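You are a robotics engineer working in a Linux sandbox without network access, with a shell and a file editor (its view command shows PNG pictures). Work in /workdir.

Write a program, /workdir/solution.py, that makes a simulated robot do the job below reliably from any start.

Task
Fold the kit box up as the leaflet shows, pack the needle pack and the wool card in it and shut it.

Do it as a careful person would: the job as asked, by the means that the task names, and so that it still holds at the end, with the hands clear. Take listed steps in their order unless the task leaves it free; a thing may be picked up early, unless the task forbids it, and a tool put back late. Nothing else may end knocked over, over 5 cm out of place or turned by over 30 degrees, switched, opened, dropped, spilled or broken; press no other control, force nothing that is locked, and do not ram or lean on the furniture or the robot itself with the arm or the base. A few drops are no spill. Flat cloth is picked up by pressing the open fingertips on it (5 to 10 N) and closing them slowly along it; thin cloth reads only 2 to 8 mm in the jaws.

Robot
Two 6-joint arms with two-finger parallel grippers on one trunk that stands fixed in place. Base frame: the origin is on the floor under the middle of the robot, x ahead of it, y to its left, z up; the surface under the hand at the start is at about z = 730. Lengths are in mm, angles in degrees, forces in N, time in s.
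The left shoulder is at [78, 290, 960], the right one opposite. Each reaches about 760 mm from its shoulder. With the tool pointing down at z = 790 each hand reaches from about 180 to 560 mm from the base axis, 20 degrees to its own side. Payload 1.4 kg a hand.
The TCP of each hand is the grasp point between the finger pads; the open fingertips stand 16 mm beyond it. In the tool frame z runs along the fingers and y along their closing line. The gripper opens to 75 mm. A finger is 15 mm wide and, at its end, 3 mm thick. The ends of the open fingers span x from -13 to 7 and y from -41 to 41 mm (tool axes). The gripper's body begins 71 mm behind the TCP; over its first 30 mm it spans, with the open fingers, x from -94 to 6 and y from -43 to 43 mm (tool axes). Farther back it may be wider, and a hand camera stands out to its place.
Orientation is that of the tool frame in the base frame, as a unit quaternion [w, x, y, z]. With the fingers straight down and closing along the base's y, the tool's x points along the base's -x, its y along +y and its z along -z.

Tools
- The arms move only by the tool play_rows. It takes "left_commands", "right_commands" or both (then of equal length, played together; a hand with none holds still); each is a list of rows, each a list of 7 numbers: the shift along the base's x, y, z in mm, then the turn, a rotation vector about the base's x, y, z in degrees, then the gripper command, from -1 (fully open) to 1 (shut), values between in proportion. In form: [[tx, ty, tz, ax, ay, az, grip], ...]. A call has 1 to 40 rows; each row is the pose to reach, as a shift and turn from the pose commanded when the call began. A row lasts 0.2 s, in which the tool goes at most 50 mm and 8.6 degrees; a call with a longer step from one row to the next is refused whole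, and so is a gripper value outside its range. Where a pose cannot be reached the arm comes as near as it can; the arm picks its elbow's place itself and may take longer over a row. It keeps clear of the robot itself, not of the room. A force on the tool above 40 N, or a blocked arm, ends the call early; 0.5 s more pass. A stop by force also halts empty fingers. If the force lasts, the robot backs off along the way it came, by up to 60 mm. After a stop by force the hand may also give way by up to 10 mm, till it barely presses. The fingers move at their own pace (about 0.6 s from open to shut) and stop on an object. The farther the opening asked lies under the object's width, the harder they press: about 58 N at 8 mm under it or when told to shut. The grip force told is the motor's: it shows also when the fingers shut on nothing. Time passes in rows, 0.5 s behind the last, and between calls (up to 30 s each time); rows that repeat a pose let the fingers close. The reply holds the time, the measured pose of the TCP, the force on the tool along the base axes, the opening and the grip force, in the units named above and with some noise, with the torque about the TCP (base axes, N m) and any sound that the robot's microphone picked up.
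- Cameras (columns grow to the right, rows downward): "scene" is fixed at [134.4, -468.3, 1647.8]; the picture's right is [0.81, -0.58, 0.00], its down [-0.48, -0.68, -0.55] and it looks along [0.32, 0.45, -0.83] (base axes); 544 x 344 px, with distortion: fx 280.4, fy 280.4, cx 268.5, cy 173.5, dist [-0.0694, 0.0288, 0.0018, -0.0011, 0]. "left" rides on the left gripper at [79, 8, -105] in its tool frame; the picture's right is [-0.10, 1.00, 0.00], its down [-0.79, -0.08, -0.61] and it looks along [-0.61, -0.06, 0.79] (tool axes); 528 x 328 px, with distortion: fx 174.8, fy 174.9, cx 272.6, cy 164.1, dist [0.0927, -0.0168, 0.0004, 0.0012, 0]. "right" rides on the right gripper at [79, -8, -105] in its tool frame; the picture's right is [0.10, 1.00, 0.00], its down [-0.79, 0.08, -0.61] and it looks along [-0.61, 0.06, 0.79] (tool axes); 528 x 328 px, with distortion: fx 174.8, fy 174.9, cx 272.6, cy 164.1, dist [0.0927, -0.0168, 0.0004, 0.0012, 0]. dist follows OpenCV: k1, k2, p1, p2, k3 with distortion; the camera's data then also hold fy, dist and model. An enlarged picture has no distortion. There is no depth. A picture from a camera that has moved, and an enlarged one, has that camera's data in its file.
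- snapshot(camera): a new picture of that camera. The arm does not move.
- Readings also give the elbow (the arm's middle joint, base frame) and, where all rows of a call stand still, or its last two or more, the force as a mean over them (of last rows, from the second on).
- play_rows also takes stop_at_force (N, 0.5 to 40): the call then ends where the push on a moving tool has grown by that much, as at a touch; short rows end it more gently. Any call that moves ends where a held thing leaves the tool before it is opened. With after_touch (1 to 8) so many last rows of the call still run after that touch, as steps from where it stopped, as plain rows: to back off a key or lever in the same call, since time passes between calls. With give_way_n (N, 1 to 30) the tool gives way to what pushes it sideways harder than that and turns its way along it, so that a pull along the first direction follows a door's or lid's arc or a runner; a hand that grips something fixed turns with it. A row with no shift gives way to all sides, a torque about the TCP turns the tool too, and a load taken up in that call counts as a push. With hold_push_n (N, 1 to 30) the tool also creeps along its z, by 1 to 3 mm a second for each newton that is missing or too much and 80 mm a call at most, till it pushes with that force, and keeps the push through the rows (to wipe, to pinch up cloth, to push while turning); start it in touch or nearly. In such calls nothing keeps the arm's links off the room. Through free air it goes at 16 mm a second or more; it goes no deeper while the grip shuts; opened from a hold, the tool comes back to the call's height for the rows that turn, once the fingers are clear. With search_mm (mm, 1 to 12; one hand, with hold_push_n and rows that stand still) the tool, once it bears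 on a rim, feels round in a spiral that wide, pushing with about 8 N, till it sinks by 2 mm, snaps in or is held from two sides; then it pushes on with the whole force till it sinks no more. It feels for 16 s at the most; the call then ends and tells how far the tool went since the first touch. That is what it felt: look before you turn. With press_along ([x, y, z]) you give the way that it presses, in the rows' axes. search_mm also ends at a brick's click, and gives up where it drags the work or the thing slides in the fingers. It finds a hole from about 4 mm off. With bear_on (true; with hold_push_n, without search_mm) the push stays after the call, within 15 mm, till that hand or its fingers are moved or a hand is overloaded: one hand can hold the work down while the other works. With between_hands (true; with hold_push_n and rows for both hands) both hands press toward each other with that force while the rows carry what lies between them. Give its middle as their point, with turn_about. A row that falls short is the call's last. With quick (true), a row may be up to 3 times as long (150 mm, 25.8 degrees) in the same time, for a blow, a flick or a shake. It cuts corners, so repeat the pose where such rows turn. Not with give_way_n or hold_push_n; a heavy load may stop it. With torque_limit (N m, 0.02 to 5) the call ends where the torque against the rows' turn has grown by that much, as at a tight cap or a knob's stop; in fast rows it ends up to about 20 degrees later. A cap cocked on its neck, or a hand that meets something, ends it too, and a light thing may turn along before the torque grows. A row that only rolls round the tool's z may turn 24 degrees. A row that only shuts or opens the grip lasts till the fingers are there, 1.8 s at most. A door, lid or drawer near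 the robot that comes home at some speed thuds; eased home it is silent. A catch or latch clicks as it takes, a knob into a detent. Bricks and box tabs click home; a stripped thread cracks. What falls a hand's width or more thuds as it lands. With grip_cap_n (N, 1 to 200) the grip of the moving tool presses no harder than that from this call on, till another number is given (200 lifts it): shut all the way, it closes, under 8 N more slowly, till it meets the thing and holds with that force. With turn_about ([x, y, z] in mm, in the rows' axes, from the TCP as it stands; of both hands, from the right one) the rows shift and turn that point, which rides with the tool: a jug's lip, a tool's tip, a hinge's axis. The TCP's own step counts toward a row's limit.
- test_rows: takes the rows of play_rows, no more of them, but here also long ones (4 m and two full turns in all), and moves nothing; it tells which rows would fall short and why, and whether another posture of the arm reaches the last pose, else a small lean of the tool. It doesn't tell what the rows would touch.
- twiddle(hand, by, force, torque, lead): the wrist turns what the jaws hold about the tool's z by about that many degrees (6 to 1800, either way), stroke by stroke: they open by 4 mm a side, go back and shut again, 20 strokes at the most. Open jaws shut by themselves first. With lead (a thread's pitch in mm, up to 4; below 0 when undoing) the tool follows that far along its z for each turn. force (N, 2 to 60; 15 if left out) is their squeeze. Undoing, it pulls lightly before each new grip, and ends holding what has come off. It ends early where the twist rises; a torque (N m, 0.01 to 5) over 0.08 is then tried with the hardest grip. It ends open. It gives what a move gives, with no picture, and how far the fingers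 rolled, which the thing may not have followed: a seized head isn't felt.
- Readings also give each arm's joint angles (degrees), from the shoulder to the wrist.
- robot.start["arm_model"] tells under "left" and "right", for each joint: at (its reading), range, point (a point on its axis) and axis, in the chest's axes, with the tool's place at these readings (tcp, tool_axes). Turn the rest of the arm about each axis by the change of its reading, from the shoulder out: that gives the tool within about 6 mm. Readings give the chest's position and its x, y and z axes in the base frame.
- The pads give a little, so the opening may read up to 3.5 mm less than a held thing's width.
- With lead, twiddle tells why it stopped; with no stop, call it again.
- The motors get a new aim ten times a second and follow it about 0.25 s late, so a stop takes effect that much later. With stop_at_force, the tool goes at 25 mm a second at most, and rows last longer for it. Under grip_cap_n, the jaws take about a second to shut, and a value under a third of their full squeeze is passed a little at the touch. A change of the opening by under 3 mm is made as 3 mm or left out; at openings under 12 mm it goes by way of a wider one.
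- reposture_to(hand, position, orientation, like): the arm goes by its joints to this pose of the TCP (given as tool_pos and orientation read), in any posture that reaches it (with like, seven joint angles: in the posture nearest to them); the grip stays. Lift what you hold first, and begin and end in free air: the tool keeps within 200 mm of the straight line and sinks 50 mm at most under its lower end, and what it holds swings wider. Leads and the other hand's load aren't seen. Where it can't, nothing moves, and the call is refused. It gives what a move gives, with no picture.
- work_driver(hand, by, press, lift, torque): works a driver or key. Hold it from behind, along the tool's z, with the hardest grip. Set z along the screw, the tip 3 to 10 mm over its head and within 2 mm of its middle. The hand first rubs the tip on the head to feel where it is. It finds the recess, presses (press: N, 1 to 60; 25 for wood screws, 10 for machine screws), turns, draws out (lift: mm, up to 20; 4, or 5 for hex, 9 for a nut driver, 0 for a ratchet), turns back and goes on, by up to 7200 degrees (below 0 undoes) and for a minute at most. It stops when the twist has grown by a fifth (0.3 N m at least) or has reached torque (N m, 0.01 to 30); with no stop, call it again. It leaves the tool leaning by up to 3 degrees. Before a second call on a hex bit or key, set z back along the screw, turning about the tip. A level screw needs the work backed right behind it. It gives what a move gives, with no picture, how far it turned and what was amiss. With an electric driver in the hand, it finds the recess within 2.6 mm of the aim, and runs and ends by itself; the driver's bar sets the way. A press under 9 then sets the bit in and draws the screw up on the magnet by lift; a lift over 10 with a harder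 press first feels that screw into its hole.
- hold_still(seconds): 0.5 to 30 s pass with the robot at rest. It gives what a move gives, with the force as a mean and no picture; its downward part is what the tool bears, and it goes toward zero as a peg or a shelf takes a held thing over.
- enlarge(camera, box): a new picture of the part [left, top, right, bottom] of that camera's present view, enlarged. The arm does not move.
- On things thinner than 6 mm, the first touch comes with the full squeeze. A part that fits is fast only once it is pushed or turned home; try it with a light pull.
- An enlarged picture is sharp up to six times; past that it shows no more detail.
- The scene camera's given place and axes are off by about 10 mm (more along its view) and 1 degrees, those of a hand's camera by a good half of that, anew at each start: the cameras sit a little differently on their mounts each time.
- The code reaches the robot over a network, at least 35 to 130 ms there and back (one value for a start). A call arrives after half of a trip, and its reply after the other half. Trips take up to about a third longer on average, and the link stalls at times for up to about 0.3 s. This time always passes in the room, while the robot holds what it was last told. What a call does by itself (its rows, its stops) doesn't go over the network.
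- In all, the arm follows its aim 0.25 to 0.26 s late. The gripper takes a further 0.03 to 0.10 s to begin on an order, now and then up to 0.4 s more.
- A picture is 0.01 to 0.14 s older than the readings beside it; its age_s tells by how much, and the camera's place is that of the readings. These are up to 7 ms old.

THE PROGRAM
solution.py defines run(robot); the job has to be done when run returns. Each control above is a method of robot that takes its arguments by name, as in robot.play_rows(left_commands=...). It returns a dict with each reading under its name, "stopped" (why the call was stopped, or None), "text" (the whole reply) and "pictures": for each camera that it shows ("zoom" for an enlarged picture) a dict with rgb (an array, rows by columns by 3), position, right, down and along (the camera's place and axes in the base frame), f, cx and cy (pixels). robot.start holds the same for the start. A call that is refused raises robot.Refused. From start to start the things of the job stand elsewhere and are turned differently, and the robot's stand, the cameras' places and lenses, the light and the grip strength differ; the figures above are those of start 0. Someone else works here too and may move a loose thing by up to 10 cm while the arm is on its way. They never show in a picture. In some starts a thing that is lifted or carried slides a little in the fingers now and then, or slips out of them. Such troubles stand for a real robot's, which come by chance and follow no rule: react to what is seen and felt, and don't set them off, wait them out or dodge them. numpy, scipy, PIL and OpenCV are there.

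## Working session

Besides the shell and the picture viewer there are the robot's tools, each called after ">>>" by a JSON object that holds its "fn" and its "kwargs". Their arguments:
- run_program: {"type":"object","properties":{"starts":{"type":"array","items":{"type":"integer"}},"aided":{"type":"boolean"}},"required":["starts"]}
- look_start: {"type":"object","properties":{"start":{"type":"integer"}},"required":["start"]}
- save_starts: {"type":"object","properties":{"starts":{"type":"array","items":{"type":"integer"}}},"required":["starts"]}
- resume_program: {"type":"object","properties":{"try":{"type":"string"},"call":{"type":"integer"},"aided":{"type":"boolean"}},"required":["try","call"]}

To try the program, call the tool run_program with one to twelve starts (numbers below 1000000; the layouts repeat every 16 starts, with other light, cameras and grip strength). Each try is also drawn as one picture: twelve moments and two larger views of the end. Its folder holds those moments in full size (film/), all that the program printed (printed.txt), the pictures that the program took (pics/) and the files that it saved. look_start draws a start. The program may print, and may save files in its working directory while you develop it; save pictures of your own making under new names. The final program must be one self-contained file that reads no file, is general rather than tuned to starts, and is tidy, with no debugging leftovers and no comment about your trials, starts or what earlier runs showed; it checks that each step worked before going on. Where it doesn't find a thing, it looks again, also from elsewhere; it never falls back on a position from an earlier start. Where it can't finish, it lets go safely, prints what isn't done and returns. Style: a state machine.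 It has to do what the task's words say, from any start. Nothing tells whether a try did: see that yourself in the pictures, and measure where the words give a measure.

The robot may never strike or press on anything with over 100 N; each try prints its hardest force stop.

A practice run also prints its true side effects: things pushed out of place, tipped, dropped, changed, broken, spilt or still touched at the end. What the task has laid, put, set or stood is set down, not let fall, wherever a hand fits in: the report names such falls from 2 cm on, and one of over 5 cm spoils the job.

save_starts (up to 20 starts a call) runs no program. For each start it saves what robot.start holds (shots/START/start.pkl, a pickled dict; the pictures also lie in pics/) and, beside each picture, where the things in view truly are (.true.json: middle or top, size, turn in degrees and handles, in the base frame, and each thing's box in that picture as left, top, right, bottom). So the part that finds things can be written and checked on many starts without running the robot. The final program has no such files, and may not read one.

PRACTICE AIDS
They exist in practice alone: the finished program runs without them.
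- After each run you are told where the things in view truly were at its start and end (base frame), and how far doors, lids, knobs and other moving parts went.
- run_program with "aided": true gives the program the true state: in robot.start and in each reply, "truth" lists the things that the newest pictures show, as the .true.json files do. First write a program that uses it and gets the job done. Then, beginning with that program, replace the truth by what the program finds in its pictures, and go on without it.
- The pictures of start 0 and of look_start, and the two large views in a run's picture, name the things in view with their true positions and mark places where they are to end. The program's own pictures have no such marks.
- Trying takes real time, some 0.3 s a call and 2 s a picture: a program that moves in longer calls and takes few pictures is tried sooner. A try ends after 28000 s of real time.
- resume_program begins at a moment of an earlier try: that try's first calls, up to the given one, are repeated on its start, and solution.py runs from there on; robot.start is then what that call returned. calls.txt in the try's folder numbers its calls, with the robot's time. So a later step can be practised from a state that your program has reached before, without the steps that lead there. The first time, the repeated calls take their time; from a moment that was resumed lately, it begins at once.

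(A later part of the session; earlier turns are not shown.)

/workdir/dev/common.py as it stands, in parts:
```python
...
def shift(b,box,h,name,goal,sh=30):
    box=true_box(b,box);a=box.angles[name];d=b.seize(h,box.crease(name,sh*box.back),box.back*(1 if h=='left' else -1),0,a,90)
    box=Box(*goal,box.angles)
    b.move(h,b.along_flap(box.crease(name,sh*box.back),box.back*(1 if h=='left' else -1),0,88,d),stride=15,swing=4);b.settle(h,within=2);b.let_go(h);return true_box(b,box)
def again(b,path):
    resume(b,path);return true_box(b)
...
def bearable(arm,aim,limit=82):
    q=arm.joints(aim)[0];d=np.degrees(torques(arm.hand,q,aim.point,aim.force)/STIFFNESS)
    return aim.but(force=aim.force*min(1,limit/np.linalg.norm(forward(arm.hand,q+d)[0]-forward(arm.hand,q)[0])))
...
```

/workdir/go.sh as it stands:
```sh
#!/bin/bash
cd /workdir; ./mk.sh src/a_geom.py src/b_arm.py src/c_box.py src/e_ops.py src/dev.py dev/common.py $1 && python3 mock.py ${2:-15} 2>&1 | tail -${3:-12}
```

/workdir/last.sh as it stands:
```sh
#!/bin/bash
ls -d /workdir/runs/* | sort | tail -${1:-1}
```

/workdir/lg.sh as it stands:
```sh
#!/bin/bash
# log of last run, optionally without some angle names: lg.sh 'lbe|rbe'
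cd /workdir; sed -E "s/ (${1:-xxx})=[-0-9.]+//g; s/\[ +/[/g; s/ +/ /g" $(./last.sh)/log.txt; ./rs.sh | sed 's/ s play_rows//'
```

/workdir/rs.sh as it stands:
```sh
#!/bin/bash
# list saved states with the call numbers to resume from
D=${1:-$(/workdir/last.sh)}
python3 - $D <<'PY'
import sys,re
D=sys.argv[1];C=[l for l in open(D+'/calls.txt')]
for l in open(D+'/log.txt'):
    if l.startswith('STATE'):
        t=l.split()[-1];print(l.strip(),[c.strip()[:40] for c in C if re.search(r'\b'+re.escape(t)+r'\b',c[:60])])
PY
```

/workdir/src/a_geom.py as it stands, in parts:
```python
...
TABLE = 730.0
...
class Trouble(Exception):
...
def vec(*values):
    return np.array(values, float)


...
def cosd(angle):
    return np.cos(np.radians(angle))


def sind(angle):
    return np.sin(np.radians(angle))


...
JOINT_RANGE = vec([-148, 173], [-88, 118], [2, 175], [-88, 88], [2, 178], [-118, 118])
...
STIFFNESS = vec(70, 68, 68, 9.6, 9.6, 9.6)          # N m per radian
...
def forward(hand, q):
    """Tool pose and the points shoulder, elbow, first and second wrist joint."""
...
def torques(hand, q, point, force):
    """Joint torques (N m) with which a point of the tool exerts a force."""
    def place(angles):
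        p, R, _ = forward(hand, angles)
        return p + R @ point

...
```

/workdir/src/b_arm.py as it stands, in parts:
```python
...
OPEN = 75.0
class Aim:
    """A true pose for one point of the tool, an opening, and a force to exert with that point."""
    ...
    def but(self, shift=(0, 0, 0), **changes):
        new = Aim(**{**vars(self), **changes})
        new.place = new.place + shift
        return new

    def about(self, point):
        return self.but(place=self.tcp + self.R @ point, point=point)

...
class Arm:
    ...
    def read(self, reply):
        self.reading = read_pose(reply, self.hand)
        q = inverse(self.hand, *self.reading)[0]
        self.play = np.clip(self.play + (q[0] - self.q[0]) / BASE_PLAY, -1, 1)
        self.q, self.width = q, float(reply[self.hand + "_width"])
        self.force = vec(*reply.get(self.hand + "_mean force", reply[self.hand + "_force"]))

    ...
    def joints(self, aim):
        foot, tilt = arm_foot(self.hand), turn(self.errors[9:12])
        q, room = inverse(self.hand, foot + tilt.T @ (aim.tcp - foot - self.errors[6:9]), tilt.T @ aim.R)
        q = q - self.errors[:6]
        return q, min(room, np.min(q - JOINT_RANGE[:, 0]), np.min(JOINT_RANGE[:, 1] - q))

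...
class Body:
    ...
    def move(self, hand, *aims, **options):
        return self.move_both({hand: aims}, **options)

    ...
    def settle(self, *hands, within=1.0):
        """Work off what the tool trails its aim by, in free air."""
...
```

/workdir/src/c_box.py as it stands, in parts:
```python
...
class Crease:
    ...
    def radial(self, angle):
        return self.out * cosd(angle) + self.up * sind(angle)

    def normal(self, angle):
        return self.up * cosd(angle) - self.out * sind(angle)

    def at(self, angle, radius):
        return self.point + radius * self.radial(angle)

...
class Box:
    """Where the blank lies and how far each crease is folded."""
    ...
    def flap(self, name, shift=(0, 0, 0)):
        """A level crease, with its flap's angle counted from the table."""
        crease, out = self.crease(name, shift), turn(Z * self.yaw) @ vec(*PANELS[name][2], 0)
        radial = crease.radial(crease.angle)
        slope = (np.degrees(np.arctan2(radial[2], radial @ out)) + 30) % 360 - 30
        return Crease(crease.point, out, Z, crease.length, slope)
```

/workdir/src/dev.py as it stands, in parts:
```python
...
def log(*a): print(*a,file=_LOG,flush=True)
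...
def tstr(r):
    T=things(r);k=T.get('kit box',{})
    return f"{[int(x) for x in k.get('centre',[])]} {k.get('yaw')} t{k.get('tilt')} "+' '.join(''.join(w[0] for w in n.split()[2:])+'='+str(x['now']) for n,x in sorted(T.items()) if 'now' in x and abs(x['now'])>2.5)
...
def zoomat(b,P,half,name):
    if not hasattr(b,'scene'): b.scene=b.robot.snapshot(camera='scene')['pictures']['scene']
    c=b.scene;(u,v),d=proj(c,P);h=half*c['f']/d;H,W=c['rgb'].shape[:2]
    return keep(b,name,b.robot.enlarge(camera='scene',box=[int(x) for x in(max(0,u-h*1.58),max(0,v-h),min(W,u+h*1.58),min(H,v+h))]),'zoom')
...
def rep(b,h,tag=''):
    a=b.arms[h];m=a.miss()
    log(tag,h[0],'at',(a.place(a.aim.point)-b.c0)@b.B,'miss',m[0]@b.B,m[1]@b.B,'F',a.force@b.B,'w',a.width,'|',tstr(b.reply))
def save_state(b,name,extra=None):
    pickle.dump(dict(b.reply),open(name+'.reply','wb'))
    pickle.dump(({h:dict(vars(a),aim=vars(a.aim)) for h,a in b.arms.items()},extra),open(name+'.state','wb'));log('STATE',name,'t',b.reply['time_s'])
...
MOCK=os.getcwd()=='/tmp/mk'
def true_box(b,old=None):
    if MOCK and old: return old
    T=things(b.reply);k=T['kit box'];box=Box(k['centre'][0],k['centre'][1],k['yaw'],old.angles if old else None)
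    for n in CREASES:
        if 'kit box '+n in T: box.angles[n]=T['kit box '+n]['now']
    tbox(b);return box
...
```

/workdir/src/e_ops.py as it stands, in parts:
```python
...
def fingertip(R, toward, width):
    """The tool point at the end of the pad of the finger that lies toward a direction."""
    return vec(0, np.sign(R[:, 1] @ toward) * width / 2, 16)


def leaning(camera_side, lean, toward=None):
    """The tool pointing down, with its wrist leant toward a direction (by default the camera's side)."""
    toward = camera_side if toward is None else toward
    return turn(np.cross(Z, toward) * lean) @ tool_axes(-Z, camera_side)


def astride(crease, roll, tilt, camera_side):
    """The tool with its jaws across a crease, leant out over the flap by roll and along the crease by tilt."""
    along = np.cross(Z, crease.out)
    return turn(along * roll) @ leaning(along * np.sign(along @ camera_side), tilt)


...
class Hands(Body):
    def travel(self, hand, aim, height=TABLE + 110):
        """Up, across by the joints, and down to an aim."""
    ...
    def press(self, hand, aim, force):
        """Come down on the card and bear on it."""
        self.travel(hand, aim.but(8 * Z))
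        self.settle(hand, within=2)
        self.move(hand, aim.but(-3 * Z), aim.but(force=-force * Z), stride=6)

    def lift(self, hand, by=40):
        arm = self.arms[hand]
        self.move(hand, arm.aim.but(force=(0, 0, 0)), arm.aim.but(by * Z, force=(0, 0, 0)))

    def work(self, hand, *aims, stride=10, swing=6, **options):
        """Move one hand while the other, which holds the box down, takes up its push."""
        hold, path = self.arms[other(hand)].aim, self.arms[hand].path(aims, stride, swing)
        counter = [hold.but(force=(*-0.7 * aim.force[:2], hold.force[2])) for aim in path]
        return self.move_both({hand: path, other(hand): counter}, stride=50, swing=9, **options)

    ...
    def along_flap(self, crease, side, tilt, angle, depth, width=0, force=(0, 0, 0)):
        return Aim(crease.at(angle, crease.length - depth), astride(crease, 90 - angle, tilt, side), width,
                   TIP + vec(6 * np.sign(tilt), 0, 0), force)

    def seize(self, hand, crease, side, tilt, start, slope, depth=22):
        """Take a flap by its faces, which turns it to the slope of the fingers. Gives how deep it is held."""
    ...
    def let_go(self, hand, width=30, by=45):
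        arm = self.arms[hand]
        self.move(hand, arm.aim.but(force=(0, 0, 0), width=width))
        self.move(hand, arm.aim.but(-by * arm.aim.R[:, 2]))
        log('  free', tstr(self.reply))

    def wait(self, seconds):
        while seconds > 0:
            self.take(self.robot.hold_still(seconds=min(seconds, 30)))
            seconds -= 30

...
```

```bash
cd /workdir && ./lg.sh 'lbe|rbe|lfe|rfe|ls|rs|fw|iw|wt'
```

```text
NOTE None ['heard: click, click']
closed r at [-87.3 2.8 31.6] miss [-1.2 -2.8 -1.1] [-0.8 0.2 0.1] F [0.3 0.7 -0.2] w 2.0 | [364, 35, 732] 2.0 t0
seized 21 r at [-85.8 1.9 32.8] miss [-0.7 -1.9 -1.1] [-0.6 0.2 0.2] F [0.5 -1. -1. ] w 2.0 | [365, 34, 732] 2.0 t0
 free [400, -41, 732] 0.0 t0
STATE placed t 584.8
hold right -29 [0. 138. 3.] [0.1 0.5 -0.9]
NOTE stopped in row 13 (left hand): the arm was blocked (arm near the other arm); the commanded pose is now the measured one []
NOTE None ['left hand out of reach, approached as far as the arm can: row 1 (row 1: the arm would meet the other arm; short by 9.0 mm and 4.0 degrees)']
STATE placed t 584.8 ['318 584.8']
```

```bash
cd /workdir && cat >> dev/common.py <<'EOF'
def stroke_way(flap,side,tilt,top,end,N):
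    L,start=flap.length,max(flap.angle,0);inward=-flap.out;corner=vec(6*np.sign(tilt),0,0)
    low=start<7
    d=min(L,(64 if low else 67)-L*cosd(max(0,start-8)),10+start)
    def stand(roll,w,squeeze=0):
        R=astride(flap,-roll,tilt,side)
        return Aim(flap.point+d*inward+(1.5+3*sind(max(roll,0)))*Z,R,w-squeeze,fingertip(R,inward,w)+corner,-N*Z)
    top=min(top,np.degrees(np.arcsin(min(1,(L-9)/d))))
    h=min(L*sind(start),20);rolls=np.linspace(-3 if low else 0,top,60)
    first=next(r for r in rolls if low or L*sind(start-r)-d*sind(r)<=h+.1)
    way=[]
    for r in np.linspace(first,top,int((top-first)/7)+2):
        rise=min(L,h+d*sind(r));way.append(stand(r,np.sqrt(L*L-rise*rise)+d*cosd(r)+1.5,9))
    wide=min(OPEN,way[0].width+9+12);opened=stand(first,wide)
    if rise>L*sind(55):
        end=min(end,top+np.degrees(np.arccos(np.clip((2.4-d*cosd(top))/L,-1,1)))+4)
        last=(d*sind(end)+1.5-3*sind(top)*-cosd(end))/sind(end-top)
        way+=[stand(top,w) for w in np.linspace(way[-1].width,last,4)[1:]]
    log('d',round(d),'h',round(h),'first',round(first),'top',round(top),'end',round(end),[round(a.width) for a in way])
    return opened,way,stand(top,OPEN)
def stroke(b,hand,flap,side,tilt,top,end,N,cap):
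    arm=b.arms[hand];opened,way,after=stroke_way(flap,side,tilt,top,end,N)
    first=opened.but(force=(0,0,0))
    if flap.angle<7: first=first.about(vec(first.point[0],0,16))
    b.travel(hand,first.but(6*Z),TABLE+25+flap.length*sind(max(flap.angle,0)));b.settle(hand,within=1.2)
    b.move(hand,first.but(-3*Z),first.but(force=-N/3*Z),stride=9);b.move(hand,first.but(force=-N*Z))
    b.move(hand,way[0],grip_cap_n=cap);rep(b,hand,'pinch')
    for i in range(1,len(way),3): b.move(hand,*way[i:i+3],swing=8);rep(b,hand,'roll')
    b.wait(3 if len(way)>8 else .5)
    rep(b,hand,'held')
    b.move(hand,after.but(force=-N/2*Z));b.move(hand,after.but(force=-2*Z));b.move(hand,after.but(8*Z,force=(0,0,0)),after.but(55*Z,force=(0,0,0)));log(' free',tstr(b.reply))
EOF
cat > dev/e36.py <<'EOF'
def run(robot):
    b=Hands(robot);box=again(b,'054_start15/placed');h='left'
    b.travel('right',Aim(vec(300,-280,880),leaning(-X,0),40))
    if MOCK: box=Box(400,-40,0,box.angles)
    for name,side,sh,tilt,top,end,goal in(('right lid wing',box.back,0*Y,0,48,160,86),('left lid wing',box.back,0*Y,15,40,160,86)):
        for k in range(5):
            box=true_box(b,box)
            if MOCK: box.angles[name]=(0,15,38,80,90)[k]
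            a=box.angles[name]
            if a>goal: break
            stroke(b,h,box.flap(name,sh),side,tilt,top,end,22 if a<30 else 25,14 if a<30 else 20)
    save_state(b,'winged')
EOF
./go.sh dev/e36.py 054_start15/placed; grep '^d ' /tmp/mk/log.txt
```

```text
call 8 line 820 left low
mock ok 111 calls
d 10 h 0 first -3 top 48 end 160 [46, 46, 46, 46, 45, 45, 44, 43, 42]
d 24 h 11 first 0 top 48 end 160 [58, 57, 56, 54, 51, 48, 45, 41]
d 29 h 20 first 7 top 48 end 160 [58, 55, 51, 47, 41, 34, 25, 20, 15, 10]
d 44 h 20 first 23 top 48 end 160 [56, 45, 28, 25, 22, 20, 18, 15]
d 10 h 0 first -3 top 40 end 160 [46, 46, 46, 46, 45, 45, 44, 43]
d 24 h 11 first 0 top 40 end 160 [58, 57, 56, 54, 51, 49, 45]
d 29 h 20 first 6 top 40 end 160 [59, 56, 52, 47, 42, 35, 27, 19, 11]
d 44 h 20 first 23 top 40 end 160 [56, 46, 28, 26, 23, 20, 17]
```

>>> {"fn": "resume_program", "kwargs": {"try": "054_start15", "call": 318, "aided": true}}

```text
start 15: the program crashed; ended at 688 s after 68 calls; force stops 0; side effects: kit box lid is still touched; picture: runs/055_start15/film.png
truly, at the start (base frame, mm): kit box middle [443.0, 50.0, 731.0], turned -23.0 degrees; needle pack middle [490.0, -221.0, 740.0], turned -45.0 degrees; kit box inside top [443.0, 52.0, 733.0], turned -23.0 degrees; wool card middle [515.0, 435.0, 739.0], turned -1.0 degrees; kit box left back ear middle [379.0, 187.0, 731.0], turned to 0.0 degrees (shut 90.0, open 0.0); kit box left lid wing middle [427.0, 276.0, 731.0], turned to 0.0 degrees (shut 90.0, open 0.0); kit box back wall middle [482.0, 144.0, 731.0], turned to -0.0 degrees (shut 90.0, open 0.0); kit box left side middle [339.0, 93.0, 731.0], turned to -0.0 degrees (shut 90.0, open 0.0); kit box lid middle [520.0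, 234.0, 731.0], turned to 0.0 degrees (shut 90.0, open 0.0); kit box left front ear middle [300.0, -1.0, 731.0], turned to -0.0 degrees (shut 90.0, open 0.0); kit box inner wall middle [381.0, -97.0, 731.0], turned to -0.0 degrees (shut 90.0, open 0.0); kit box wall top middle [392.0, -71.0, 731.0], turned to -0.0 degrees (shut 90.0, open 0.0); kit box front wall middle [403.0, -44.0, 731.0], turned to -0.0 degrees (shut 90.0, open 0.0); kit box lid flap middle [556.0, 319.0, 731.0], turned to 0.0 degrees (shut 90.0, open 0.0); kit box right back ear middle [585.0, 100.0, 731.0], turned to 0.0 degrees (shut 90.0, open 0.0); kit box right lid wing middle [615.0, 197.0, 731.0], turned to 0.0 degrees (shut 90.0, open 0.0)
truly, at the end (base frame, mm): kit box middle [380.0, -50.0, 732.0], turned 5.0 degrees; needle pack middle [489.0, -231.0, 740.0], turned -39.0 degrees; kit box inside top [379.0, -49.0, 733.0], turned 5.0 degrees; wool card middle [515.0, 435.0, 739.0], turned -1.0 degrees; kit box left lid wing middle [260.0, 142.0, 732.0], turned to 0.6 degrees (shut 90.0, open 0.0); kit box lid middle [361.0, 148.0, 731.0], turned to 0.1 degrees (shut 90.0, open 0.0); kit box lid flap middle [353.0, 240.0, 732.0], turned to 0.6 degrees (shut 90.0, open 0.0); kit box left back ear middle [314.0, 22.0, 757.0], turned to 79.5 degrees (shut 90.0, open 0.0); kit box back wall middle [370.0, 52.0, 732.0], turned to -0.2 degrees (shut 90.0, open 0.0); kit box right lid wing middle [441.0, 159.0, 751.0], turned to 93.9 degrees (shut 90.0, open 0.0); kit box wall top middle [386.0, -123.0, 783.0], turned to 80.5 degrees (shut 90.0, open 0.0); kit box left side middle [293.0, -58.0, 757.0], turned to 89.2 degrees (shut 90.0, open 0.0); kit box right back ear middle [431.0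, 31.0, 758.0], turned to 83.5 degrees (shut 90.0, open 0.0); kit box front wall middle [387.0, -127.0, 757.0], turned to 89.5 degrees (shut 90.0, open 0.0); kit box inner wall middle [386.0, -120.0, 759.0], turned to 98.6 degrees (shut 90.0, open 0.0); kit box right front ear middle [444.0, -118.0, 757.0], turned to 89.6 degrees (shut 90.0, open 0.0)
truly, parts that move: kit box left back ear turns from 90 (shut) to 0 (open) degrees: 0 at the start, 0 to 79.6 on the way, 79.5 at the end; kit box left lid wing turns from 90 (shut) to 0 (open) degrees: 0 at the start, 0 to 0.6 on the way, 0.6 at the end; kit box back wall turns from 90 (shut) to 0 (open) degrees: -0 at the start, -0.3 to 0.3 on the way, -0.2 at the end; kit box left side turns from 90 (shut) to 0 (open) degrees: -0 at the start, -0 to 89.2 on the way, 89.2 at the end; kit box lid turns from 90 (shut) to 0 (open) degrees: 0 at the start, -0.9 to 0.3 on the way, 0.1 at the end; kit box left front ear turns from 90 (shut) to 0 (open) degrees: -0 at the start, -0 to 89.6 on the way, 89.6 at the end; kit box inner wall turns from 90 (shut) to 0 (open) degrees: -0 at the start, -0 to 99.9 on the way, 98.6 at the end; kit box wall top turns from 90 (shut) to 0 (open) degrees: -0 at the start, -0 to 80.5 on the way, 80.5 at the end
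Traceback (most recent call last):
  File "solution.py", line 820, in run
    stroke(b,h,box.flap(name,sh),side,tilt,top,end,22 if a<30 else 25,14 if a<30 else 20)
    ~~~~~~^^^^^^^^^^^^^^^^^^^^^^^^^^^^^^^^^^^^^^^^^^^^^^^^^^^^^^^^^^^^^^^^^^^^^^^^^^^^^^^
  File "solution.py", line 804, in stroke
    b.move(hand,first.but(-3*Z),first.but(force=-N/3*Z),stride=9);b.move(hand,first.but(force=-N*Z))
                                                                  ~~~~~~^^^^^^^^^^^^^^^^^^^^^^^^^^^^
  File "solution.py", line 262, in move
    return self.move_both({hand: aims}, **options)
           ~~~~~~~~~~~~~~^^^^^^^^^^^^^^^^^^^^^^^^^
  File "solution.py", line 273, in move_both
    if not self.play({hand: [path[min(i, len(path) - 1)] for i in range(first, min(first + 20, count))]
           ~~~~~~~~~^^^^^^^^^^^^^^^^^^^^^^^^^^^^^^^^^^^^^^^^^^^^^^^^^^^^^^^^^^^^^^^^^^^^^^^^^^^^^^^^^^^
  File "solution.py", line 293, in play
    reply = self.take(self.robot.play_rows(**rows, **options))
  File "solution.py", line 690, in take
    if getattr(s,'strict',True) and 'approached as far' in r['text']: raise Trouble('short')
                                                                      ^^^^^^^^^^^^^^^^^^^^^^
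<run_path>.Trouble: short
```

```bash
cd /workdir && ./lg.sh 'lbe|rbe|lfe|rfe|ls|rs|fw|iw|wt' | sed -E 's/miss \[[^]]*\] \[[^]]*\]//; s/ t0//'
```

```text
d 11 h 1 first -3 top 48 end 160 [47, 47, 47, 46, 46, 45, 44, 43, 42]
pinch l at [72.1 210.9 -3.4]  F [3.8 -1.4 23.5] w 51.2 | [400, -41, 732] 0.0
roll l at [67.3 211.1 -5.5]  F [2.6 -1.1 21.6] w 47.5 | [400, -41, 732] 0.0 rlw=23.1
NOTE stopped in row 3 (left hand): the arm was blocked (hand on something outside); the commanded pose is now the measured one []
roll l at [89.1 212. 29.7]  F [-0.2 1.4 2.5] w 44.2 | [400, -41, 732] 0.0 rlw=17.4
NOTE stopped in row 6 (left hand): the arm was blocked (hand on something outside); the commanded pose is now the measured one []
roll l at [81.1 211.3 30.6]  F [-0.8 2.3 3.7] w 43.9 | [400, -42, 732] 0.0 rlw=17.4
held l at [81.2 210.7 30.3]  F [-1.4 2.1 4.4] w 43.9 | [400, -42, 732] 0.0 rlw=17.4
 free [399, -43, 731] 0.0 rlw=17.4
d 24 h 13 first 0 top 48 end 160 [58, 57, 55, 53, 50, 47, 43, 39]
pinch l at [54.3 211.5 -3.5]  F [1.7 0.2 23.5] w 64.7 | [398, -43, 732] 1.0 rlw=16.4
roll l at [50.8 210.2 -5.4]  F [1.1 0.2 22.7] w 58.7 | [398, -43, 732] 1.0 rlw=40.2
NOTE stopped in row 3 (left hand): the held thing left the tool; the commanded pose is now the measured one []
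NOTE stopped in row 4 (left hand): the arm was blocked (hand on something outside); the commanded pose is now the measured one []
roll l at [66.1 210.1 30.3]  F [-0.4 0.4 1.3] w 44.2 | [391, -46, 732] 3.0 rlw=29.1
roll l at [46.8 206. -14.6]  F [-2.3 -1.4 28.2] w 39.6 | [391, -46, 732] 3.0 rlw=29.1
held l at [46.8 205.9 -14.6]  F [-2.1 -0.8 27.1] w 39.6 | [391, -46, 732] 3.0 rlw=29.0
 free [391, -46, 732] 3.0 rlw=29.0
d 26 h 20 first 2 top 48 end 160 [57, 55, 52, 49, 45, 40, 35, 28, 22, 16, 9]
pinch l at [53. 209.3 -3. ]  F [1.4 -1. 21.8] w 61.1 | [390, -47, 732] 4.0 rlw=26.5
roll l at [50. 209.1 -5.4]  F [2.7 -0.8 19.4] w 49.5 | [389, -48, 732] 4.0 rlw=56.1
NOTE stopped in row 3 (left hand): the arm was blocked; the commanded pose is now the measured one []
roll l at [69.9 209. 29.6]  F [-0.1 -0.1 1.7] w 33.7 | [385, -50, 732] 5.0 rlw=71.2
NOTE stopped in row 7 (left hand): the arm was blocked (hand on something outside); the commanded pose is now the measured one []
roll l at [63.3 207.2 30. ]  F [-1. 0.8 6. ] w 29.7 | [383, -51, 732] 5.0 rlw=83.2
roll l at [64.4 201.7 3.2]  F [-0.6 1.3 28.1] w 27.1 | [384, -51, 732] 5.0 rlw=84.5
held l at [64.4 201.9 3.1]  F [-0.5 1.5 28.1] w 27.1 | [384, -51, 732] 5.0 rlw=84.5
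 free [382, -53, 732] 6.0 rlw=47.3
d 33 h 20 first 11 top 48 end 160 [60, 56, 52, 46, 38, 28, 15, 14, 13, 12]
pinch l at [36.4 210.5 -4.2]  F [0.4 -1.7 21.7] w 65.3 | [382, -54, 732] 6.0 rlw=59.5
roll l at [31.3 210.3 -6.9]  F [-0.3 -1.8 27.3] w 46.5 | [382, -54, 732] 6.0 rlw=99.9
roll l at [30.6 210.2 -13.1]  F [-5.7 -1.9 29.9] w 14.9 | [382, -53, 732] 6.0 rlw=156.5
roll l at [34. 209.7 -10.4]  F [-4.8 -1.2 29.9] w 10.6 | [382, -53, 732] 6.0 rlw=163.0
held l at [34. 209.7 -10.4]  F [-3.8 -0.7 29.7] w 10.6 | [382, -53, 732] 6.0 rlw=163.0
 free [380, -51, 731] 5.0 rlw=94.0
d 10 h 0 first -3 top 40 end 160 [47, 47, 46, 46, 46, 45, 44, 44]
NOTE None ["left hand out of reach, approached as far as the arm can: row 2 (row 2: the arm would meet the robot's body; short by 18.0 mm and 3.0 degrees)"]
```

```bash
cd /workdir && python3 - <<'EOF'
s=open('dev/common.py').read()
s=s.replace("""    for i in range(1,len(way),3): b.move(hand,*way[i:i+3],swing=8);rep(b,hand,'roll')
""","""    for i in range(1,len(way),2): b.move(hand,*way[i:i+2],swing=8)
""").replace("b.move(hand,way[0],grip_cap_n=cap);rep(b,hand,'pinch')","b.move(hand,way[0],grip_cap_n=cap)")
s=s.replace("b.move(hand,after.but(force=-N/2*Z));b.move(hand,after.but(force=-2*Z))","b.move(hand,after.but(force=-(N-9)*Z));b.move(hand,after.but(force=-2*Z))")
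open('dev/common.py','w').write(s)
EOF
cat > dev/e37.py <<'EOF'
def run(robot):
    b=Hands(robot);box=again(b,'054_start15/placed');h='left'
    if MOCK: box=Box(400,-40,0,box.angles)
    for name,side,sh,tilt,top,end,goal,at in(('right lid wing',1,0*Y,0,45,158,86,None),('left lid wing',1,0*Y,15,40,158,86,(425,-30,0)),('lid flap',0,0*Y,0,45,170,97,None)):
        if at:
            box=shift(b,box,'right','left side',at,0)
            if MOCK: box=Box(*at,box.angles)
        if name!='lid flap': b.travel('right',Aim(vec(300,-280,880),leaning(-X,0),40))
        else: save_state(b,'wings')
        for k in range(6):
            box=true_box(b,box)
            if MOCK: box.angles[name]=(0,15,38,80,100,100)[k]
            a=box.angles[name]
            if a>goal: break
            stroke(b,h,box.flap(name,sh),box.back if side else -box.away,tilt,top,end,22 if a<30 else 25,14 if a<30 else 20)
    save_state(b,'winged')
EOF
./go.sh dev/e37.py 054_start15/placed
```

```text
  File "/workdir/solution.py", line 803, in stroke
    b.travel(hand,first.but(6*Z),TABLE+25+flap.length*sind(max(flap.angle,0)));b.settle(hand,within=1.2)
    ~~~~~~~~^^^^^^^^^^^^^^^^^^^^^^^^^^^^^^^^^^^^^^^^^^^^^^^^^^^^^^^^^^^^^^^^^^
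  File "/workdir/solution.py", line 486, in travel
    self.move(hand, *way, end, aim, stride=40, swing=7)
    ~~~~~~~~~^^^^^^^^^^^^^^^^^^^^^^^^^^^^^^^^^^^^^^^^^^
  File "/workdir/solution.py", line 262, in move
    return self.move_both({hand: aims}, **options)
           ~~~~~~~~~~~~~~^^^^^^^^^^^^^^^^^^^^^^^^^
  File "/workdir/solution.py", line 270, in move_both
    raise Trouble(f"the {hand} hand cannot reach a pose that it needs")
<run_path>.Trouble: the left hand cannot reach a pose that it needs
```

>>> {"fn": "resume_program", "kwargs": {"try": "054_start15", "call": 318, "aided": true}}

```text
start 15: the program crashed; ended at 677 s after 66 calls; force stops 0; side effects: none; picture: runs/056_start15/film.png
truly, at the start (base frame, mm): kit box middle [443.0, 50.0, 731.0], turned -23.0 degrees; needle pack middle [490.0, -221.0, 740.0], turned -45.0 degrees; kit box inside top [443.0, 52.0, 733.0], turned -23.0 degrees; wool card middle [515.0, 435.0, 739.0], turned -1.0 degrees; kit box left back ear middle [379.0, 187.0, 731.0], turned to 0.0 degrees (shut 90.0, open 0.0); kit box left lid wing middle [427.0, 276.0, 731.0], turned to 0.0 degrees (shut 90.0, open 0.0); kit box back wall middle [482.0, 144.0, 731.0], turned to -0.0 degrees (shut 90.0, open 0.0); kit box left side middle [339.0, 93.0, 731.0], turned to -0.0 degrees (shut 90.0, open 0.0); kit box lid middle [520.0, 234.0, 731.0], turned to 0.0 degrees (shut 90.0, open 0.0); kit box left front ear middle [300.0, -1.0, 731.0], turned to -0.0 degrees (shut 90.0, open 0.0); kit box inner wall middle [381.0, -97.0, 731.0], turned to -0.0 degrees (shut 90.0, open 0.0); kit box wall top middle [392.0, -71.0, 731.0], turned to -0.0 degrees (shut 90.0, open 0.0); kit box front wall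 middle [403.0, -44.0, 731.0], turned to -0.0 degrees (shut 90.0, open 0.0); kit box lid flap middle [556.0, 319.0, 731.0], turned to 0.0 degrees (shut 90.0, open 0.0); kit box right back ear middle [585.0, 100.0, 731.0], turned to 0.0 degrees (shut 90.0, open 0.0); kit box right lid wing middle [615.0, 197.0, 731.0], turned to 0.0 degrees (shut 90.0, open 0.0)
truly, at the end (base frame, mm): kit box middle [389.0, -45.0, 732.0], turned 4.0 degrees; needle pack middle [489.0, -231.0, 740.0], turned -39.0 degrees; kit box inside top [389.0, -44.0, 733.0], turned 4.0 degrees; wool card middle [515.0, 435.0, 739.0], turned -1.0 degrees; kit box left side middle [302.0, -51.0, 757.0], turned to 89.2 degrees (shut 90.0, open 0.0); kit box right lid wing middle [457.0, 162.0, 751.0], turned to 93.0 degrees (shut 90.0, open 0.0); kit box wall top middle [394.0, -119.0, 783.0], turned to 80.5 degrees (shut 90.0, open 0.0); kit box inner wall middle [393.0, -115.0, 758.0], turned to 98.6 degrees (shut 90.0, open 0.0); kit box lid middle [377.0, 154.0, 731.0], turned to 0.1 degrees (shut 90.0, open 0.0); kit box front wall middle [394.0, -122.0, 757.0], turned to 89.5 degrees (shut 90.0, open 0.0); kit box left back ear middle [326.0, 29.0, 757.0], turned to 79.5 degrees (shut 90.0, open 0.0); kit box lid flap middle [371.0, 246.0, 732.0], turned to 0.3 degrees (shut 90.0, open 0.0); kit box right back ear middle [443.0, 35.0, 757.0], turned to 83.5 degrees (shut 90.0, open 0.0); kit box back wall middle [383.0, 57.0, 732.0], turned to -0.1 degrees (shut 90.0, open 0.0); kit box left lid wing middle [275.0, 150.0, 732.0], turned to 0.5 degrees (shut 90.0, open 0.0); kit box right side middle [476.0, -40.0, 757.0], turned to 89.2 degrees (shut 90.0, open 0.0)
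truly, parts that move: kit box left back ear turns from 90 (shut) to 0 (open) degrees: 0 at the start, 0 to 79.5 on the way, 79.5 at the end; kit box left lid wing turns from 90 (shut) to 0 (open) degrees: 0 at the start, 0 to 0.5 on the way, 0.5 at the end; kit box back wall turns from 90 (shut) to 0 (open) degrees: -0 at the start, -0.1 to -0 on the way, -0.1 at the end; kit box left side turns from 90 (shut) to 0 (open) degrees: -0 at the start, -0 to 89.2 on the way, 89.2 at the end; kit box lid turns from 90 (shut) to 0 (open) degrees: 0 at the start, 0 to 0.1 on the way, 0.1 at the end; kit box left front ear turns from 90 (shut) to 0 (open) degrees: -0 at the start, -0 to 89.6 on the way, 89.6 at the end; kit box inner wall turns from 90 (shut) to 0 (open) degrees: -0 at the start, -0 to 98.6 on the way, 98.6 at the end; kit box wall top turns from 90 (shut) to 0 (open) degrees: -0 at the start, -0 to 80.5 on the way, 80.5 at the end
Traceback (most recent call last):
  File "solution.py", line 815, in run
    box=shift(b,box,'right','left side',at,0)
  File "solution.py", line 747, in shift
    box=true_box(b,box);a=box.angles[name];d=b.seize(h,box.crease(name,sh*box.back),box.back*(1 if h=='left' else -1),0,a,90)
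                                             ~~~~~~~^^^^^^^^^^^^^^^^^^^^^^^^^^^^^^^^^^^^^^^^^^^^^^^^^^^^^^^^^^^^^^^^^^^^^^^^^
  File "solution.py", line 557, in seize
    self.travel(hand, first.but((overlap + 8) * along), edge[2] + 15)
    ~~~~~~~~~~~^^^^^^^^^^^^^^^^^^^^^^^^^^^^^^^^^^^^^^^^^^^^^^^^^^^^^^
  File "solution.py", line 486, in travel
    self.move(hand, *way, end, aim, stride=40, swing=7)
    ~~~~~~~~~^^^^^^^^^^^^^^^^^^^^^^^^^^^^^^^^^^^^^^^^^^
  File "solution.py", line 262, in move
    return self.move_both({hand: aims}, **options)
           ~~~~~~~~~~~~~~^^^^^^^^^^^^^^^^^^^^^^^^^
  File "solution.py", line 273, in move_both
    if not self.play({hand: [path[min(i, len(path) - 1)] for i in range(first, min(first + 20, count))]
           ~~~~~~~~~^^^^^^^^^^^^^^^^^^^^^^^^^^^^^^^^^^^^^^^^^^^^^^^^^^^^^^^^^^^^^^^^^^^^^^^^^^^^^^^^^^^
  File "solution.py", line 293, in play
    reply = self.take(self.robot.play_rows(**rows, **options))
  File "solution.py", line 690, in take
    if getattr(s,'strict',True) and 'approached as far' in r['text']: raise Trouble('short')
                                                                      ^^^^^^^^^^^^^^^^^^^^^^
<run_path>.Trouble: short
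```

```bash
cd /workdir && ./lg.sh 'lbe|rbe|lfe|rfe|ls|rs|fw|iw|wt' | sed -E 's/miss \[[^]]*\] \[[^]]*\]//; s/ t0//; s/; the commanded pose is now the measured one//'
```

```text
d 11 h 1 first -3 top 45 end 158 [47, 47, 47, 46, 46, 45, 44, 43]
NOTE stopped in row 2 (left hand): the arm was blocked []
held l at [60.5 208.2 -14.9]  F [0.6 -0.3 25.3] w 42.2 | [398, -42, 732] 0.0 rlw=19.1
 free [397, -43, 732] 0.0 rlw=19.1
d 24 h 14 first 0 top 45 end 158 [58, 57, 55, 53, 50, 47, 44, 40]
NOTE stopped in row 2 (left hand): the arm was blocked (hand on something outside) []
NOTE stopped in row 5 (left hand): the arm was blocked (hand on something outside) []
held l at [65.7 209.1 28.3]  F [-1.1 1.8 4. ] w 39.3 | [392, -47, 732] 3.0 rlw=30.8
 free [392, -47, 732] 3.0 rlw=30.8
d 27 h 20 first 2 top 45 end 158 [57, 55, 53, 50, 46, 42, 37, 31, 24, 17, 10]
held l at [48.9 205.5 -11.3]  F [2.2 -0.5 23.1] w 8.9 | [392, -46, 732] 3.0 rlw=152.1
 free [388, -46, 731] 4.0 rlw=85.3
d 44 h 20 first 24 top 45 end 158 [54, 39, 27, 23, 21, 19, 17]
held l at [25.9 210.2 -10.9]  F [-4.3 -0.9 30.6] w 15.5 | [389, -45, 732] 4.0 rlw=162.1
 free [389, -45, 732] 4.0 rlw=93.0
NOTE None ['right hand out of reach, approached as far as the arm can: row 15 (row 15: the arm would meet the other arm; short by 5.0 mm and 1.0 degrees)']
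```

```bash
cd /workdir && python3 - <<'EOF'
s=open('dev/common.py').read()
s=s.replace("""    log('d',round(d),'h',round(h),'first',round(first),'top',round(top),'end',round(end),[round(a.width) for a in way])
""","")
s=s.replace("""    first=opened.but(force=(0,0,0))
    if flap""","""    if len(way)<9 and flap.angle<27: way=[bearable(arm,a,85) for a in way];after=bearable(arm,after,85);N=-opened.force[2];opened=bearable(arm,opened,80)
    first=opened.but(force=(0,0,0))
    if flap""").replace("b.move(hand,first.but(force=-N*Z))\n    b.move(hand,way[0]","b.move(hand,first.but(force=opened.force))\n    b.move(hand,way[0]")
s=s.replace("b.move(hand,after.but(force=-(N-9)*Z));","b.move(hand,after.but(force=after.force*.55));")
s+='''def park(b,h): b.travel(h,Aim(vec(300,300 if h=='left' else -300,900),leaning(-X,0),40))
def commanded(arm,aim):
    q=arm.joints(aim)[0];return q+np.degrees(torques(arm.hand,q,aim.point,aim.force)/STIFFNESS)
def spare(arm,aims):
    out=[]
    for a in aims:
        q=commanded(arm,a);c=vec(*forward(arm.hand,q)[2][2:])
        out+=[arm.joints(a)[1],np.min(q-JOINT_RANGE[:,0]),np.min(JOINT_RANGE[:,1]-q),np.hypot(c[:,0]-140,np.maximum(abs(c[:,2]-910)-20,0)).min()-85]
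    return min(out)
def best_stroke(b,h,flap,end,N):
    along=np.cross(Z,flap.out);best=[]
    for side in(along,-along):
        for tilt in(0,15,28):
            for top in(45,39,33,28) if flap.angle>=27 else(33,28):
                o,way,after=stroke_way(flap,side,tilt,top,end,N);r=spare(b.arms[h],[o,o.but(60*Z,force=(0,0,0)),way[len(way)//2],way[-1],after.but(55*Z,force=(0,0,0))])
                best.append((min(r,8)*5+top-.2*tilt+.05*min(r,40),side,tilt,top))
    s=max(best,key=lambda x:x[0]);log('stroke',*s);return s[1:]
'''
open('dev/common.py','w').write(s)
EOF
cat > dev/e37.py <<'EOF'
def run(robot):
    b=Hands(robot);box=again(b,'054_start15/placed');h='left'
    if MOCK: box=Box(400,-40,0,box.angles)
    for name,sh,end,goal,at in(('right lid wing',0*Y,158,86,None),('left lid wing',0*Y,158,86,(415,-30,0)),('lid flap',-15*X,170,97,None)):
        if at:
            park(b,h);box=shift(b,box,'right','left side',at,0)
            if MOCK: box=Box(*at,box.angles)
        if name!='lid flap': park(b,'right')
        else: save_state(b,'wings')
        for k in range(6):
            box=true_box(b,box)
            if MOCK: box.angles[name]=(0,15,38,80,100,100)[k]
            a=box.angles[name];N=22 if a<27 else 25
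            if a>goal: break
            f=box.flap(name,sh);stroke(b,h,f,*best_stroke(b,h,f,end,N),end,N,12 if a<27 else 20)
    save_state(b,'winged')
EOF
./go.sh dev/e37.py 054_start15/placed; grep '^stroke' /tmp/mk/log.txt
```

```text
call 8 line 841 left low
mock ok 200 calls
stroke 74.17429999085601 [0. 1. 0.] 0 33
stroke 74.52815918776199 [0. 1. 0.] 0 33
stroke 86.48404528839879 [0. 1. 0.] 0 45
stroke 85.99839965315593 [0. 1. 0.] 0 45
stroke 73.58346538226024 [-0.  1. -0.] 0 33
stroke 73.51246936626058 [ 0. -1.  0.] 0 33
stroke 73.81724332093835 [-0.  1. -0.] 28 39
stroke 73.44841977383034 [ 0. -1.  0.] 0 33
stroke 74.38011436467028 [-1.  0.  0.] 0 33
stroke 74.27276696662993 [-1.  0.  0.] 0 33
stroke 85.65267638622797 [-1.  0.  0.] 0 45
stroke 85.54439180063171 [-1.  0.  0.] 0 45
```

>>> {"fn": "resume_program", "kwargs": {"try": "054_start15", "call": 318, "aided": true}}

```text
start 15: the program ran to its end; ended at 878 s after 227 calls; force stops 0; side effects: none; picture: runs/057_start15/film.png
truly, at the start (base frame, mm): kit box middle [443.0, 50.0, 731.0], turned -23.0 degrees; needle pack middle [490.0, -221.0, 740.0], turned -45.0 degrees; kit box inside top [443.0, 52.0, 733.0], turned -23.0 degrees; wool card middle [515.0, 435.0, 739.0], turned -1.0 degrees; kit box left back ear middle [379.0, 187.0, 731.0], turned to 0.0 degrees (shut 90.0, open 0.0); kit box left lid wing middle [427.0, 276.0, 731.0], turned to 0.0 degrees (shut 90.0, open 0.0); kit box back wall middle [482.0, 144.0, 731.0], turned to -0.0 degrees (shut 90.0, open 0.0); kit box left side middle [339.0, 93.0, 731.0], turned to -0.0 degrees (shut 90.0, open 0.0); kit box lid middle [520.0, 234.0, 731.0], turned to 0.0 degrees (shut 90.0, open 0.0); kit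 box left front ear middle [300.0, -1.0, 731.0], turned to -0.0 degrees (shut 90.0, open 0.0); kit box inner wall middle [381.0, -97.0, 731.0], turned to -0.0 degrees (shut 90.0, open 0.0); kit box wall top middle [392.0, -71.0, 731.0], turned to -0.0 degrees (shut 90.0, open 0.0); kit box front wall middle [403.0, -44.0, 731.0], turned to -0.0 degrees (shut 90.0, open 0.0); kit box lid flap middle [556.0, 319.0, 731.0], turned to 0.0 degrees (shut 90.0, open 0.0); kit box right back ear middle [585.0, 100.0, 731.0], turned to 0.0 degrees (shut 90.0, open 0.0); kit box right lid wing middle [615.0, 197.0, 731.0], turned to 0.0 degrees (shut 90.0, open 0.0)
truly, at the end (base frame, mm): kit box middle [407.0, -36.0, 732.0], turned 0.0 degrees; needle pack middle [489.0, -231.0, 740.0], turned -39.0 degrees; kit box inside top [407.0, -34.0, 733.0], turned 0.0 degrees; wool card middle [515.0, 435.0, 739.0], turned -1.0 degrees; kit box lid flap middle [409.0, 232.0, 752.0], turned to 97.1 degrees (shut 90.0, open 0.0); kit box lid middle [408.0, 163.0, 731.0], turned to 0.0 degrees (shut 90.0, open 0.0); kit box right lid wing middle [491.0, 166.0, 751.0], turned to 88.5 degrees (shut 90.0, open 0.0); kit box left lid wing middle [308.0, 167.0, 739.0], turned to 24.1 degrees (shut 90.0, open 0.0); kit box back wall middle [408.0, 66.0, 732.0], turned to -0.0 degrees (shut 90.0, open 0.0); kit box left back ear middle [349.0, 43.0, 757.0], turned to 79.5 degrees (shut 90.0, open 0.0); kit box right back ear middle [466.0, 40.0, 757.0], turned to 83.2 degrees (shut 90.0, open 0.0); kit box wall top middle [407.0, -110.0, 783.0], turned to 80.6 degrees (shut 90.0, open 0.0); kit box left side middle [320.0, -36.0, 757.0], turned to 89.4 degrees (shut 90.0, open 0.0); kit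 box front wall middle [407.0, -113.0, 757.0], turned to 89.5 degrees (shut 90.0, open 0.0); kit box right side middle [494.0, -37.0, 757.0], turned to 89.2 degrees (shut 90.0, open 0.0); kit box inner wall middle [407.0, -106.0, 758.0], turned to 98.5 degrees (shut 90.0, open 0.0)
truly, parts that move: kit box left back ear turns from 90 (shut) to 0 (open) degrees: 0 at the start, 0 to 79.5 on the way, 79.5 at the end; kit box left lid wing turns from 90 (shut) to 0 (open) degrees: 0 at the start, 0 to 52.8 on the way, 24.1 at the end; kit box back wall turns from 90 (shut) to 0 (open) degrees: -0 at the start, -0.2 to 0.3 on the way, -0 at the end; kit box left side turns from 90 (shut) to 0 (open) degrees: -0 at the start, -0 to 89.4 on the way, 89.4 at the end; kit box lid turns from 90 (shut) to 0 (open) degrees: 0 at the start, 0 to 0.1 on the way, 0 at the end; kit box left front ear turns from 90 (shut) to 0 (open) degrees: -0 at the start, -0 to 89.6 on the way, 89.6 at the end; kit box inner wall turns from 90 (shut) to 0 (open) degrees: -0 at the start, -0 to 98.6 on the way, 98.5 at the end; kit box wall top turns from 90 (shut) to 0 (open) degrees: -0 at the start, -0 to 80.6 on the way, 80.6 at the end
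```

```bash
cd /workdir && ./lg.sh 'lbe|rbe|lfe|rfe|ls|rs|fw|iw|wt' | sed -E 's/miss \[[^]]*\] \[[^]]*\]//; s/ t0//; s/; the commanded pose is now the measured one//; s/stroke [0-9.]+/stroke/'
```

```text
stroke [0. 1. 0.] 0 33
held l at [66.5 209.1 -3.3]  F [3.9 -0.9 9.1] w 42.9 | [399, -42, 732] 0.0 rlw=6.9
 free [395, -42, 732] 1.0 rlw=6.9
stroke [-0. 1. 0.] 0 33
held l at [66.5 209.2 -3.5]  F [3.6 -0.3 10.8] w 46.9 | [397, -42, 732] 2.0 rlw=16.1
 free [394, -43, 732] 3.0 rlw=16.1
stroke [-0.1 1. 0. ] 0 33
held l at [56.2 207.3 -3.9]  F [3.2 -0.8 12.6] w 47.5 | [390, -46, 732] 4.0 rlw=49.1
 free [388, -45, 732] 5.0 rlw=23.9
stroke [-0.1 1. 0. ] 0 33
held l at [56. 207.9 -4. ]  F [3.8 -0.5 12. ] w 44.6 | [384, -47, 732] 6.0 rlw=66.1
 free [381, -48, 732] 7.0 rlw=33.6
stroke [-0.1 1. 0. ] 0 39
held l at [42. 213.5 -10.1]  F [-0.7 -0.9 27.6] w 11.6 | [381, -47, 732] 7.0 rlw=158.5
 free [381, -48, 732] 7.0 rlw=90.6
closed r at [-90.2 -0.2 30.4]  F [0.7 0.5 -0.6] w 2.3 | [377, -48, 732] 7.0
seized 22 r at [-88.9 0.7 31. ]  F [-0.2 -2. 0.4] w 2.3 | [378, -47, 732] 7.0
 free [414, -31, 731] -1.0
stroke [0. 1. -0.] 0 33
held l at [-72. 212.3 -3.9]  F [-0.9 0.3 19.6] w 44.9 | [412, -31, 732] 0.0 rlw=90.6
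 free [412, -31, 732] 0.0 rlw=90.6
stroke [-0. 1. -0.] 0 33
held l at [-71.4 209.3 -4.2]  F [-0.2 -0.4 21.7] w 45.5 | [411, -31, 732] 0.0 llw=3.3 rlw=90.5
 free [411, -31, 732] 0.0 llw=3.4 rlw=90.5
stroke [-0. 1. -0.] 0 33
held l at [-69.3 215. -4.4]  F [-0.2 0.1 21.7] w 46.9 | [409, -31, 732] 0.0 llw=3.4 rlw=90.5
 free [409, -31, 732] 0.0 llw=3.4 rlw=90.5
stroke [-0. 1. -0.] 0 33
held l at [-70.2 212.5 -4.3]  F [-0.4 -0.1 20.7] w 46.2 | [408, -31, 732] 0.0 llw=9.9 rlw=90.5
 free [408, -31, 732] 0.0 llw=9.9 rlw=90.5
stroke [-0. 1. -0.] 0 33
held l at [-66.9 214.1 -3.9]  F [-1.2 0.4 19.3] w 49.2 | [407, -31, 732] 0.0 llw=12.7 rlw=90.5
 free [407, -32, 732] 0.0 llw=12.7 rlw=90.5
stroke [-0. 1. -0.] 0 33
held l at [-65.2 213.8 -4.5]  F [-0.6 -0.7 20.6] w 48.2 | [406, -32, 732] -1.0 llw=52.8 rlw=90.4
 free [406, -32, 732] -1.0 llw=24.2 rlw=90.4
STATE wings t 806.5
stroke [-1. 0. 0.] 0 33
held l at [-15.9 261.1 -3.8]  F [1.2 2.3 20.9] w 43.2 | [407, -33, 732] -1.0 llw=24.2 lf=39.5 rlw=90.4
 free [407, -34, 732] -1.0 llw=24.2 lf=17.3 rlw=90.4
stroke [-1. 0. 0.] 0 33
held l at [-15.6 248.3 -3.9]  F [0.1 2.3 21.7] w 47.2 | [407, -37, 732] 0.0 llw=24.2 lf=64.3 rlw=90.4
 free [407, -37, 732] 0.0 llw=24.2 lf=31.8 rlw=90.4
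stroke [-1. 0. 0.] 0 45
held l at [-13.5 242. -1.9]  F [2.1 1.5 24.5] w 9.2 | [407, -37, 732] 0.0 llw=24.1 lf=156.1 rlw=88.5
 free [407, -37, 731] 0.0 llw=24.1 lf=89.5 rlw=88.5
stroke [-1. 0. 0.] 0 45
held l at [-13.2 225.6 -3.5]  F [1.7 1.3 27.1] w 6.9 | [407, -36, 732] 0.0 llw=24.1 lf=170.4 rlw=88.5
 free [407, -36, 732] 0.0 llw=24.1 lf=97.1 rlw=88.5
STATE winged t 877.9
STATE wings t 806.5 ['490 806.5']
STATE winged t 877.9 ['545 877.9']
```

```bash
cd /workdir && python3 - <<'EOF'
s=open('dev/common.py').read()
s=s.replace("low=start<7","low=start<18").replace("d*cosd(r)+1.5,9))","d*cosd(r)+1.5,14 if low else 9))").replace("wide=min(OPEN,way[0].width+9+12)","wide=min(OPEN,way[0].width+(14 if low else 9)+12)")
s=s.replace("if flap.angle<7: first=first.about(vec(first.point[0],0,16))","if flap.angle<18: first=first.about(vec(first.point[0],0,16));way[0]=way[0].about(first.point)")
s+='''def lid_way(box,states,r,side):
    way=[]
    for bw,lid,T,pull in states:
        f=box.but({'back wall':bw,'lid':lid}).flap('lid');R=astride(f,max(114-f.angle,15),0,side)
        way.append(Aim(f.at(f.angle,r)-1.5*f.normal(f.angle),R,0,fingertip(R,-f.out,5),T*f.normal(f.angle)+pull*f.radial(f.angle)))
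    return way
'''
open('dev/common.py','w').write(s)
EOF
cat > dev/e38.py <<'EOF'
def run(robot):
    b=Hands(robot);box=again(b,'057_start15/winged');h='left';o='right';name='left lid wing';side=-box.away
    if MOCK: box=Box(407,-36,0,box.angles)
    for k in range(4):
        box=true_box(b,box)
        if MOCK: box.angles.update({name:(24,38,90,90)[k],'lid flap':97})
        a=box.angles[name];N=22 if a<27 else 25
        if a>86: break
        f=box.flap(name,-10*Y);stroke(b,h,f,*best_stroke(b,h,f,158,N),158,N,12 if a<27 else 20)
    save_state(b,'winged');box=true_box(b,box);sh=-15*box.away
    up=lid_way(box,((22,0,0,0),(90,8,0,0)),130,side)
    b.press(o,Aim(box.place(0,-10,3),leaning(side,20,-box.back),0),12)
    f=box.flap('lid flap',sh);d=b.seize(h,f,side,0,f.angle,90,20)
    for A in((8,16,24),(32,40,48)):
        b.move(h,*[b.along_flap(box.but({'back wall':a,'lid':6}).flap('lid flap',sh),side,0,90+.75*a,d) for a in A]);rep(b,h,'lift')
    b.wait(1);b.move(h,*[b.along_flap(box.but({'back wall':a}).flap('lid flap',sh),side,0,90+.75*a,d) for a in(36,26)]);b.let_go(h,36,40)
    box=true_box(b,box)
    if MOCK: box.angles['back wall']=24
    bw,lid=box.angles['back wall'],box.angles['lid'];R=astride(box.flap('lid'),42,0,side);way=[]
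    for a in np.linspace(bw,91,8):
        f=box.but({'back wall':a,'lid':lid+min(9,(a-bw)/3)}).flap('lid',sh);n=f.normal(f.angle)
        way.append(Aim(f.at(f.angle,143)-1.5*n+15*(R[:,2] if f.angle<48 else -f.radial(f.angle)),R,46,fingertip(R,box.back,46),(a-bw)/50*n))
    b.travel(h,way[0].but(25*box.back),TABLE+150);b.settle(h,within=2);b.work(h,*way,stride=25);b.wait(4);rep(b,h,'upright')
    b.work(h,*[w.but(force=w.force*.3) for w in way[:1:-1]],stride=25);b.move(h,b.arms[h].aim.but(40*box.back,force=(0,0,0)));b.lift(o,90);log(tstr(b.reply));save_state(b,'open')
    zoomat(b,box.place(0,50,50),170,'z0')
EOF
./go.sh dev/e38.py 057_start15/winged
```

```text
  File "/workdir/mock.py", line 36, in <module>
    r=Robot(sys.argv[1]);G['run'](r);print('mock ok',r.n,'calls')
                         ~~~~~~~~^^^
  File "/workdir/solution.py", line 847, in run
    b.move(h,*[b.along_flap(box.but({'back wall':a,'lid':6}).flap('lid flap',sh),side,0,90+.75*a,d) for a in A]);rep(b,h,'lift')
    ~~~~~~^^^^^^^^^^^^^^^^^^^^^^^^^^^^^^^^^^^^^^^^^^^^^^^^^^^^^^^^^^^^^^^^^^^^^^^^^^^^^^^^^^^^^^^^^^^^^^^^^^^^^^
  File "/workdir/solution.py", line 262, in move
    return self.move_both({hand: aims}, **options)
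           ~~~~~~~~~~~~~~^^^^^^^^^^^^^^^^^^^^^^^^^
  File "/workdir/solution.py", line 270, in move_both
    raise Trouble(f"the {hand} hand cannot reach a pose that it needs")
<run_path>.Trouble: the left hand cannot reach a pose that it needs
```

```bash
cd /workdir && sed -i 's/d=b.seize(h,f,side,0,f.angle,90,20)/d=b.seize(h,f,side,18,f.angle,90,20)/; s/side,0,90+.75\*a,d)/side,18,90+.6*a,d)/g' dev/e38.py && ./go.sh dev/e38.py 057_start15/winged
```

```text
call 10 line 841 left low
mock ok 61 calls
```

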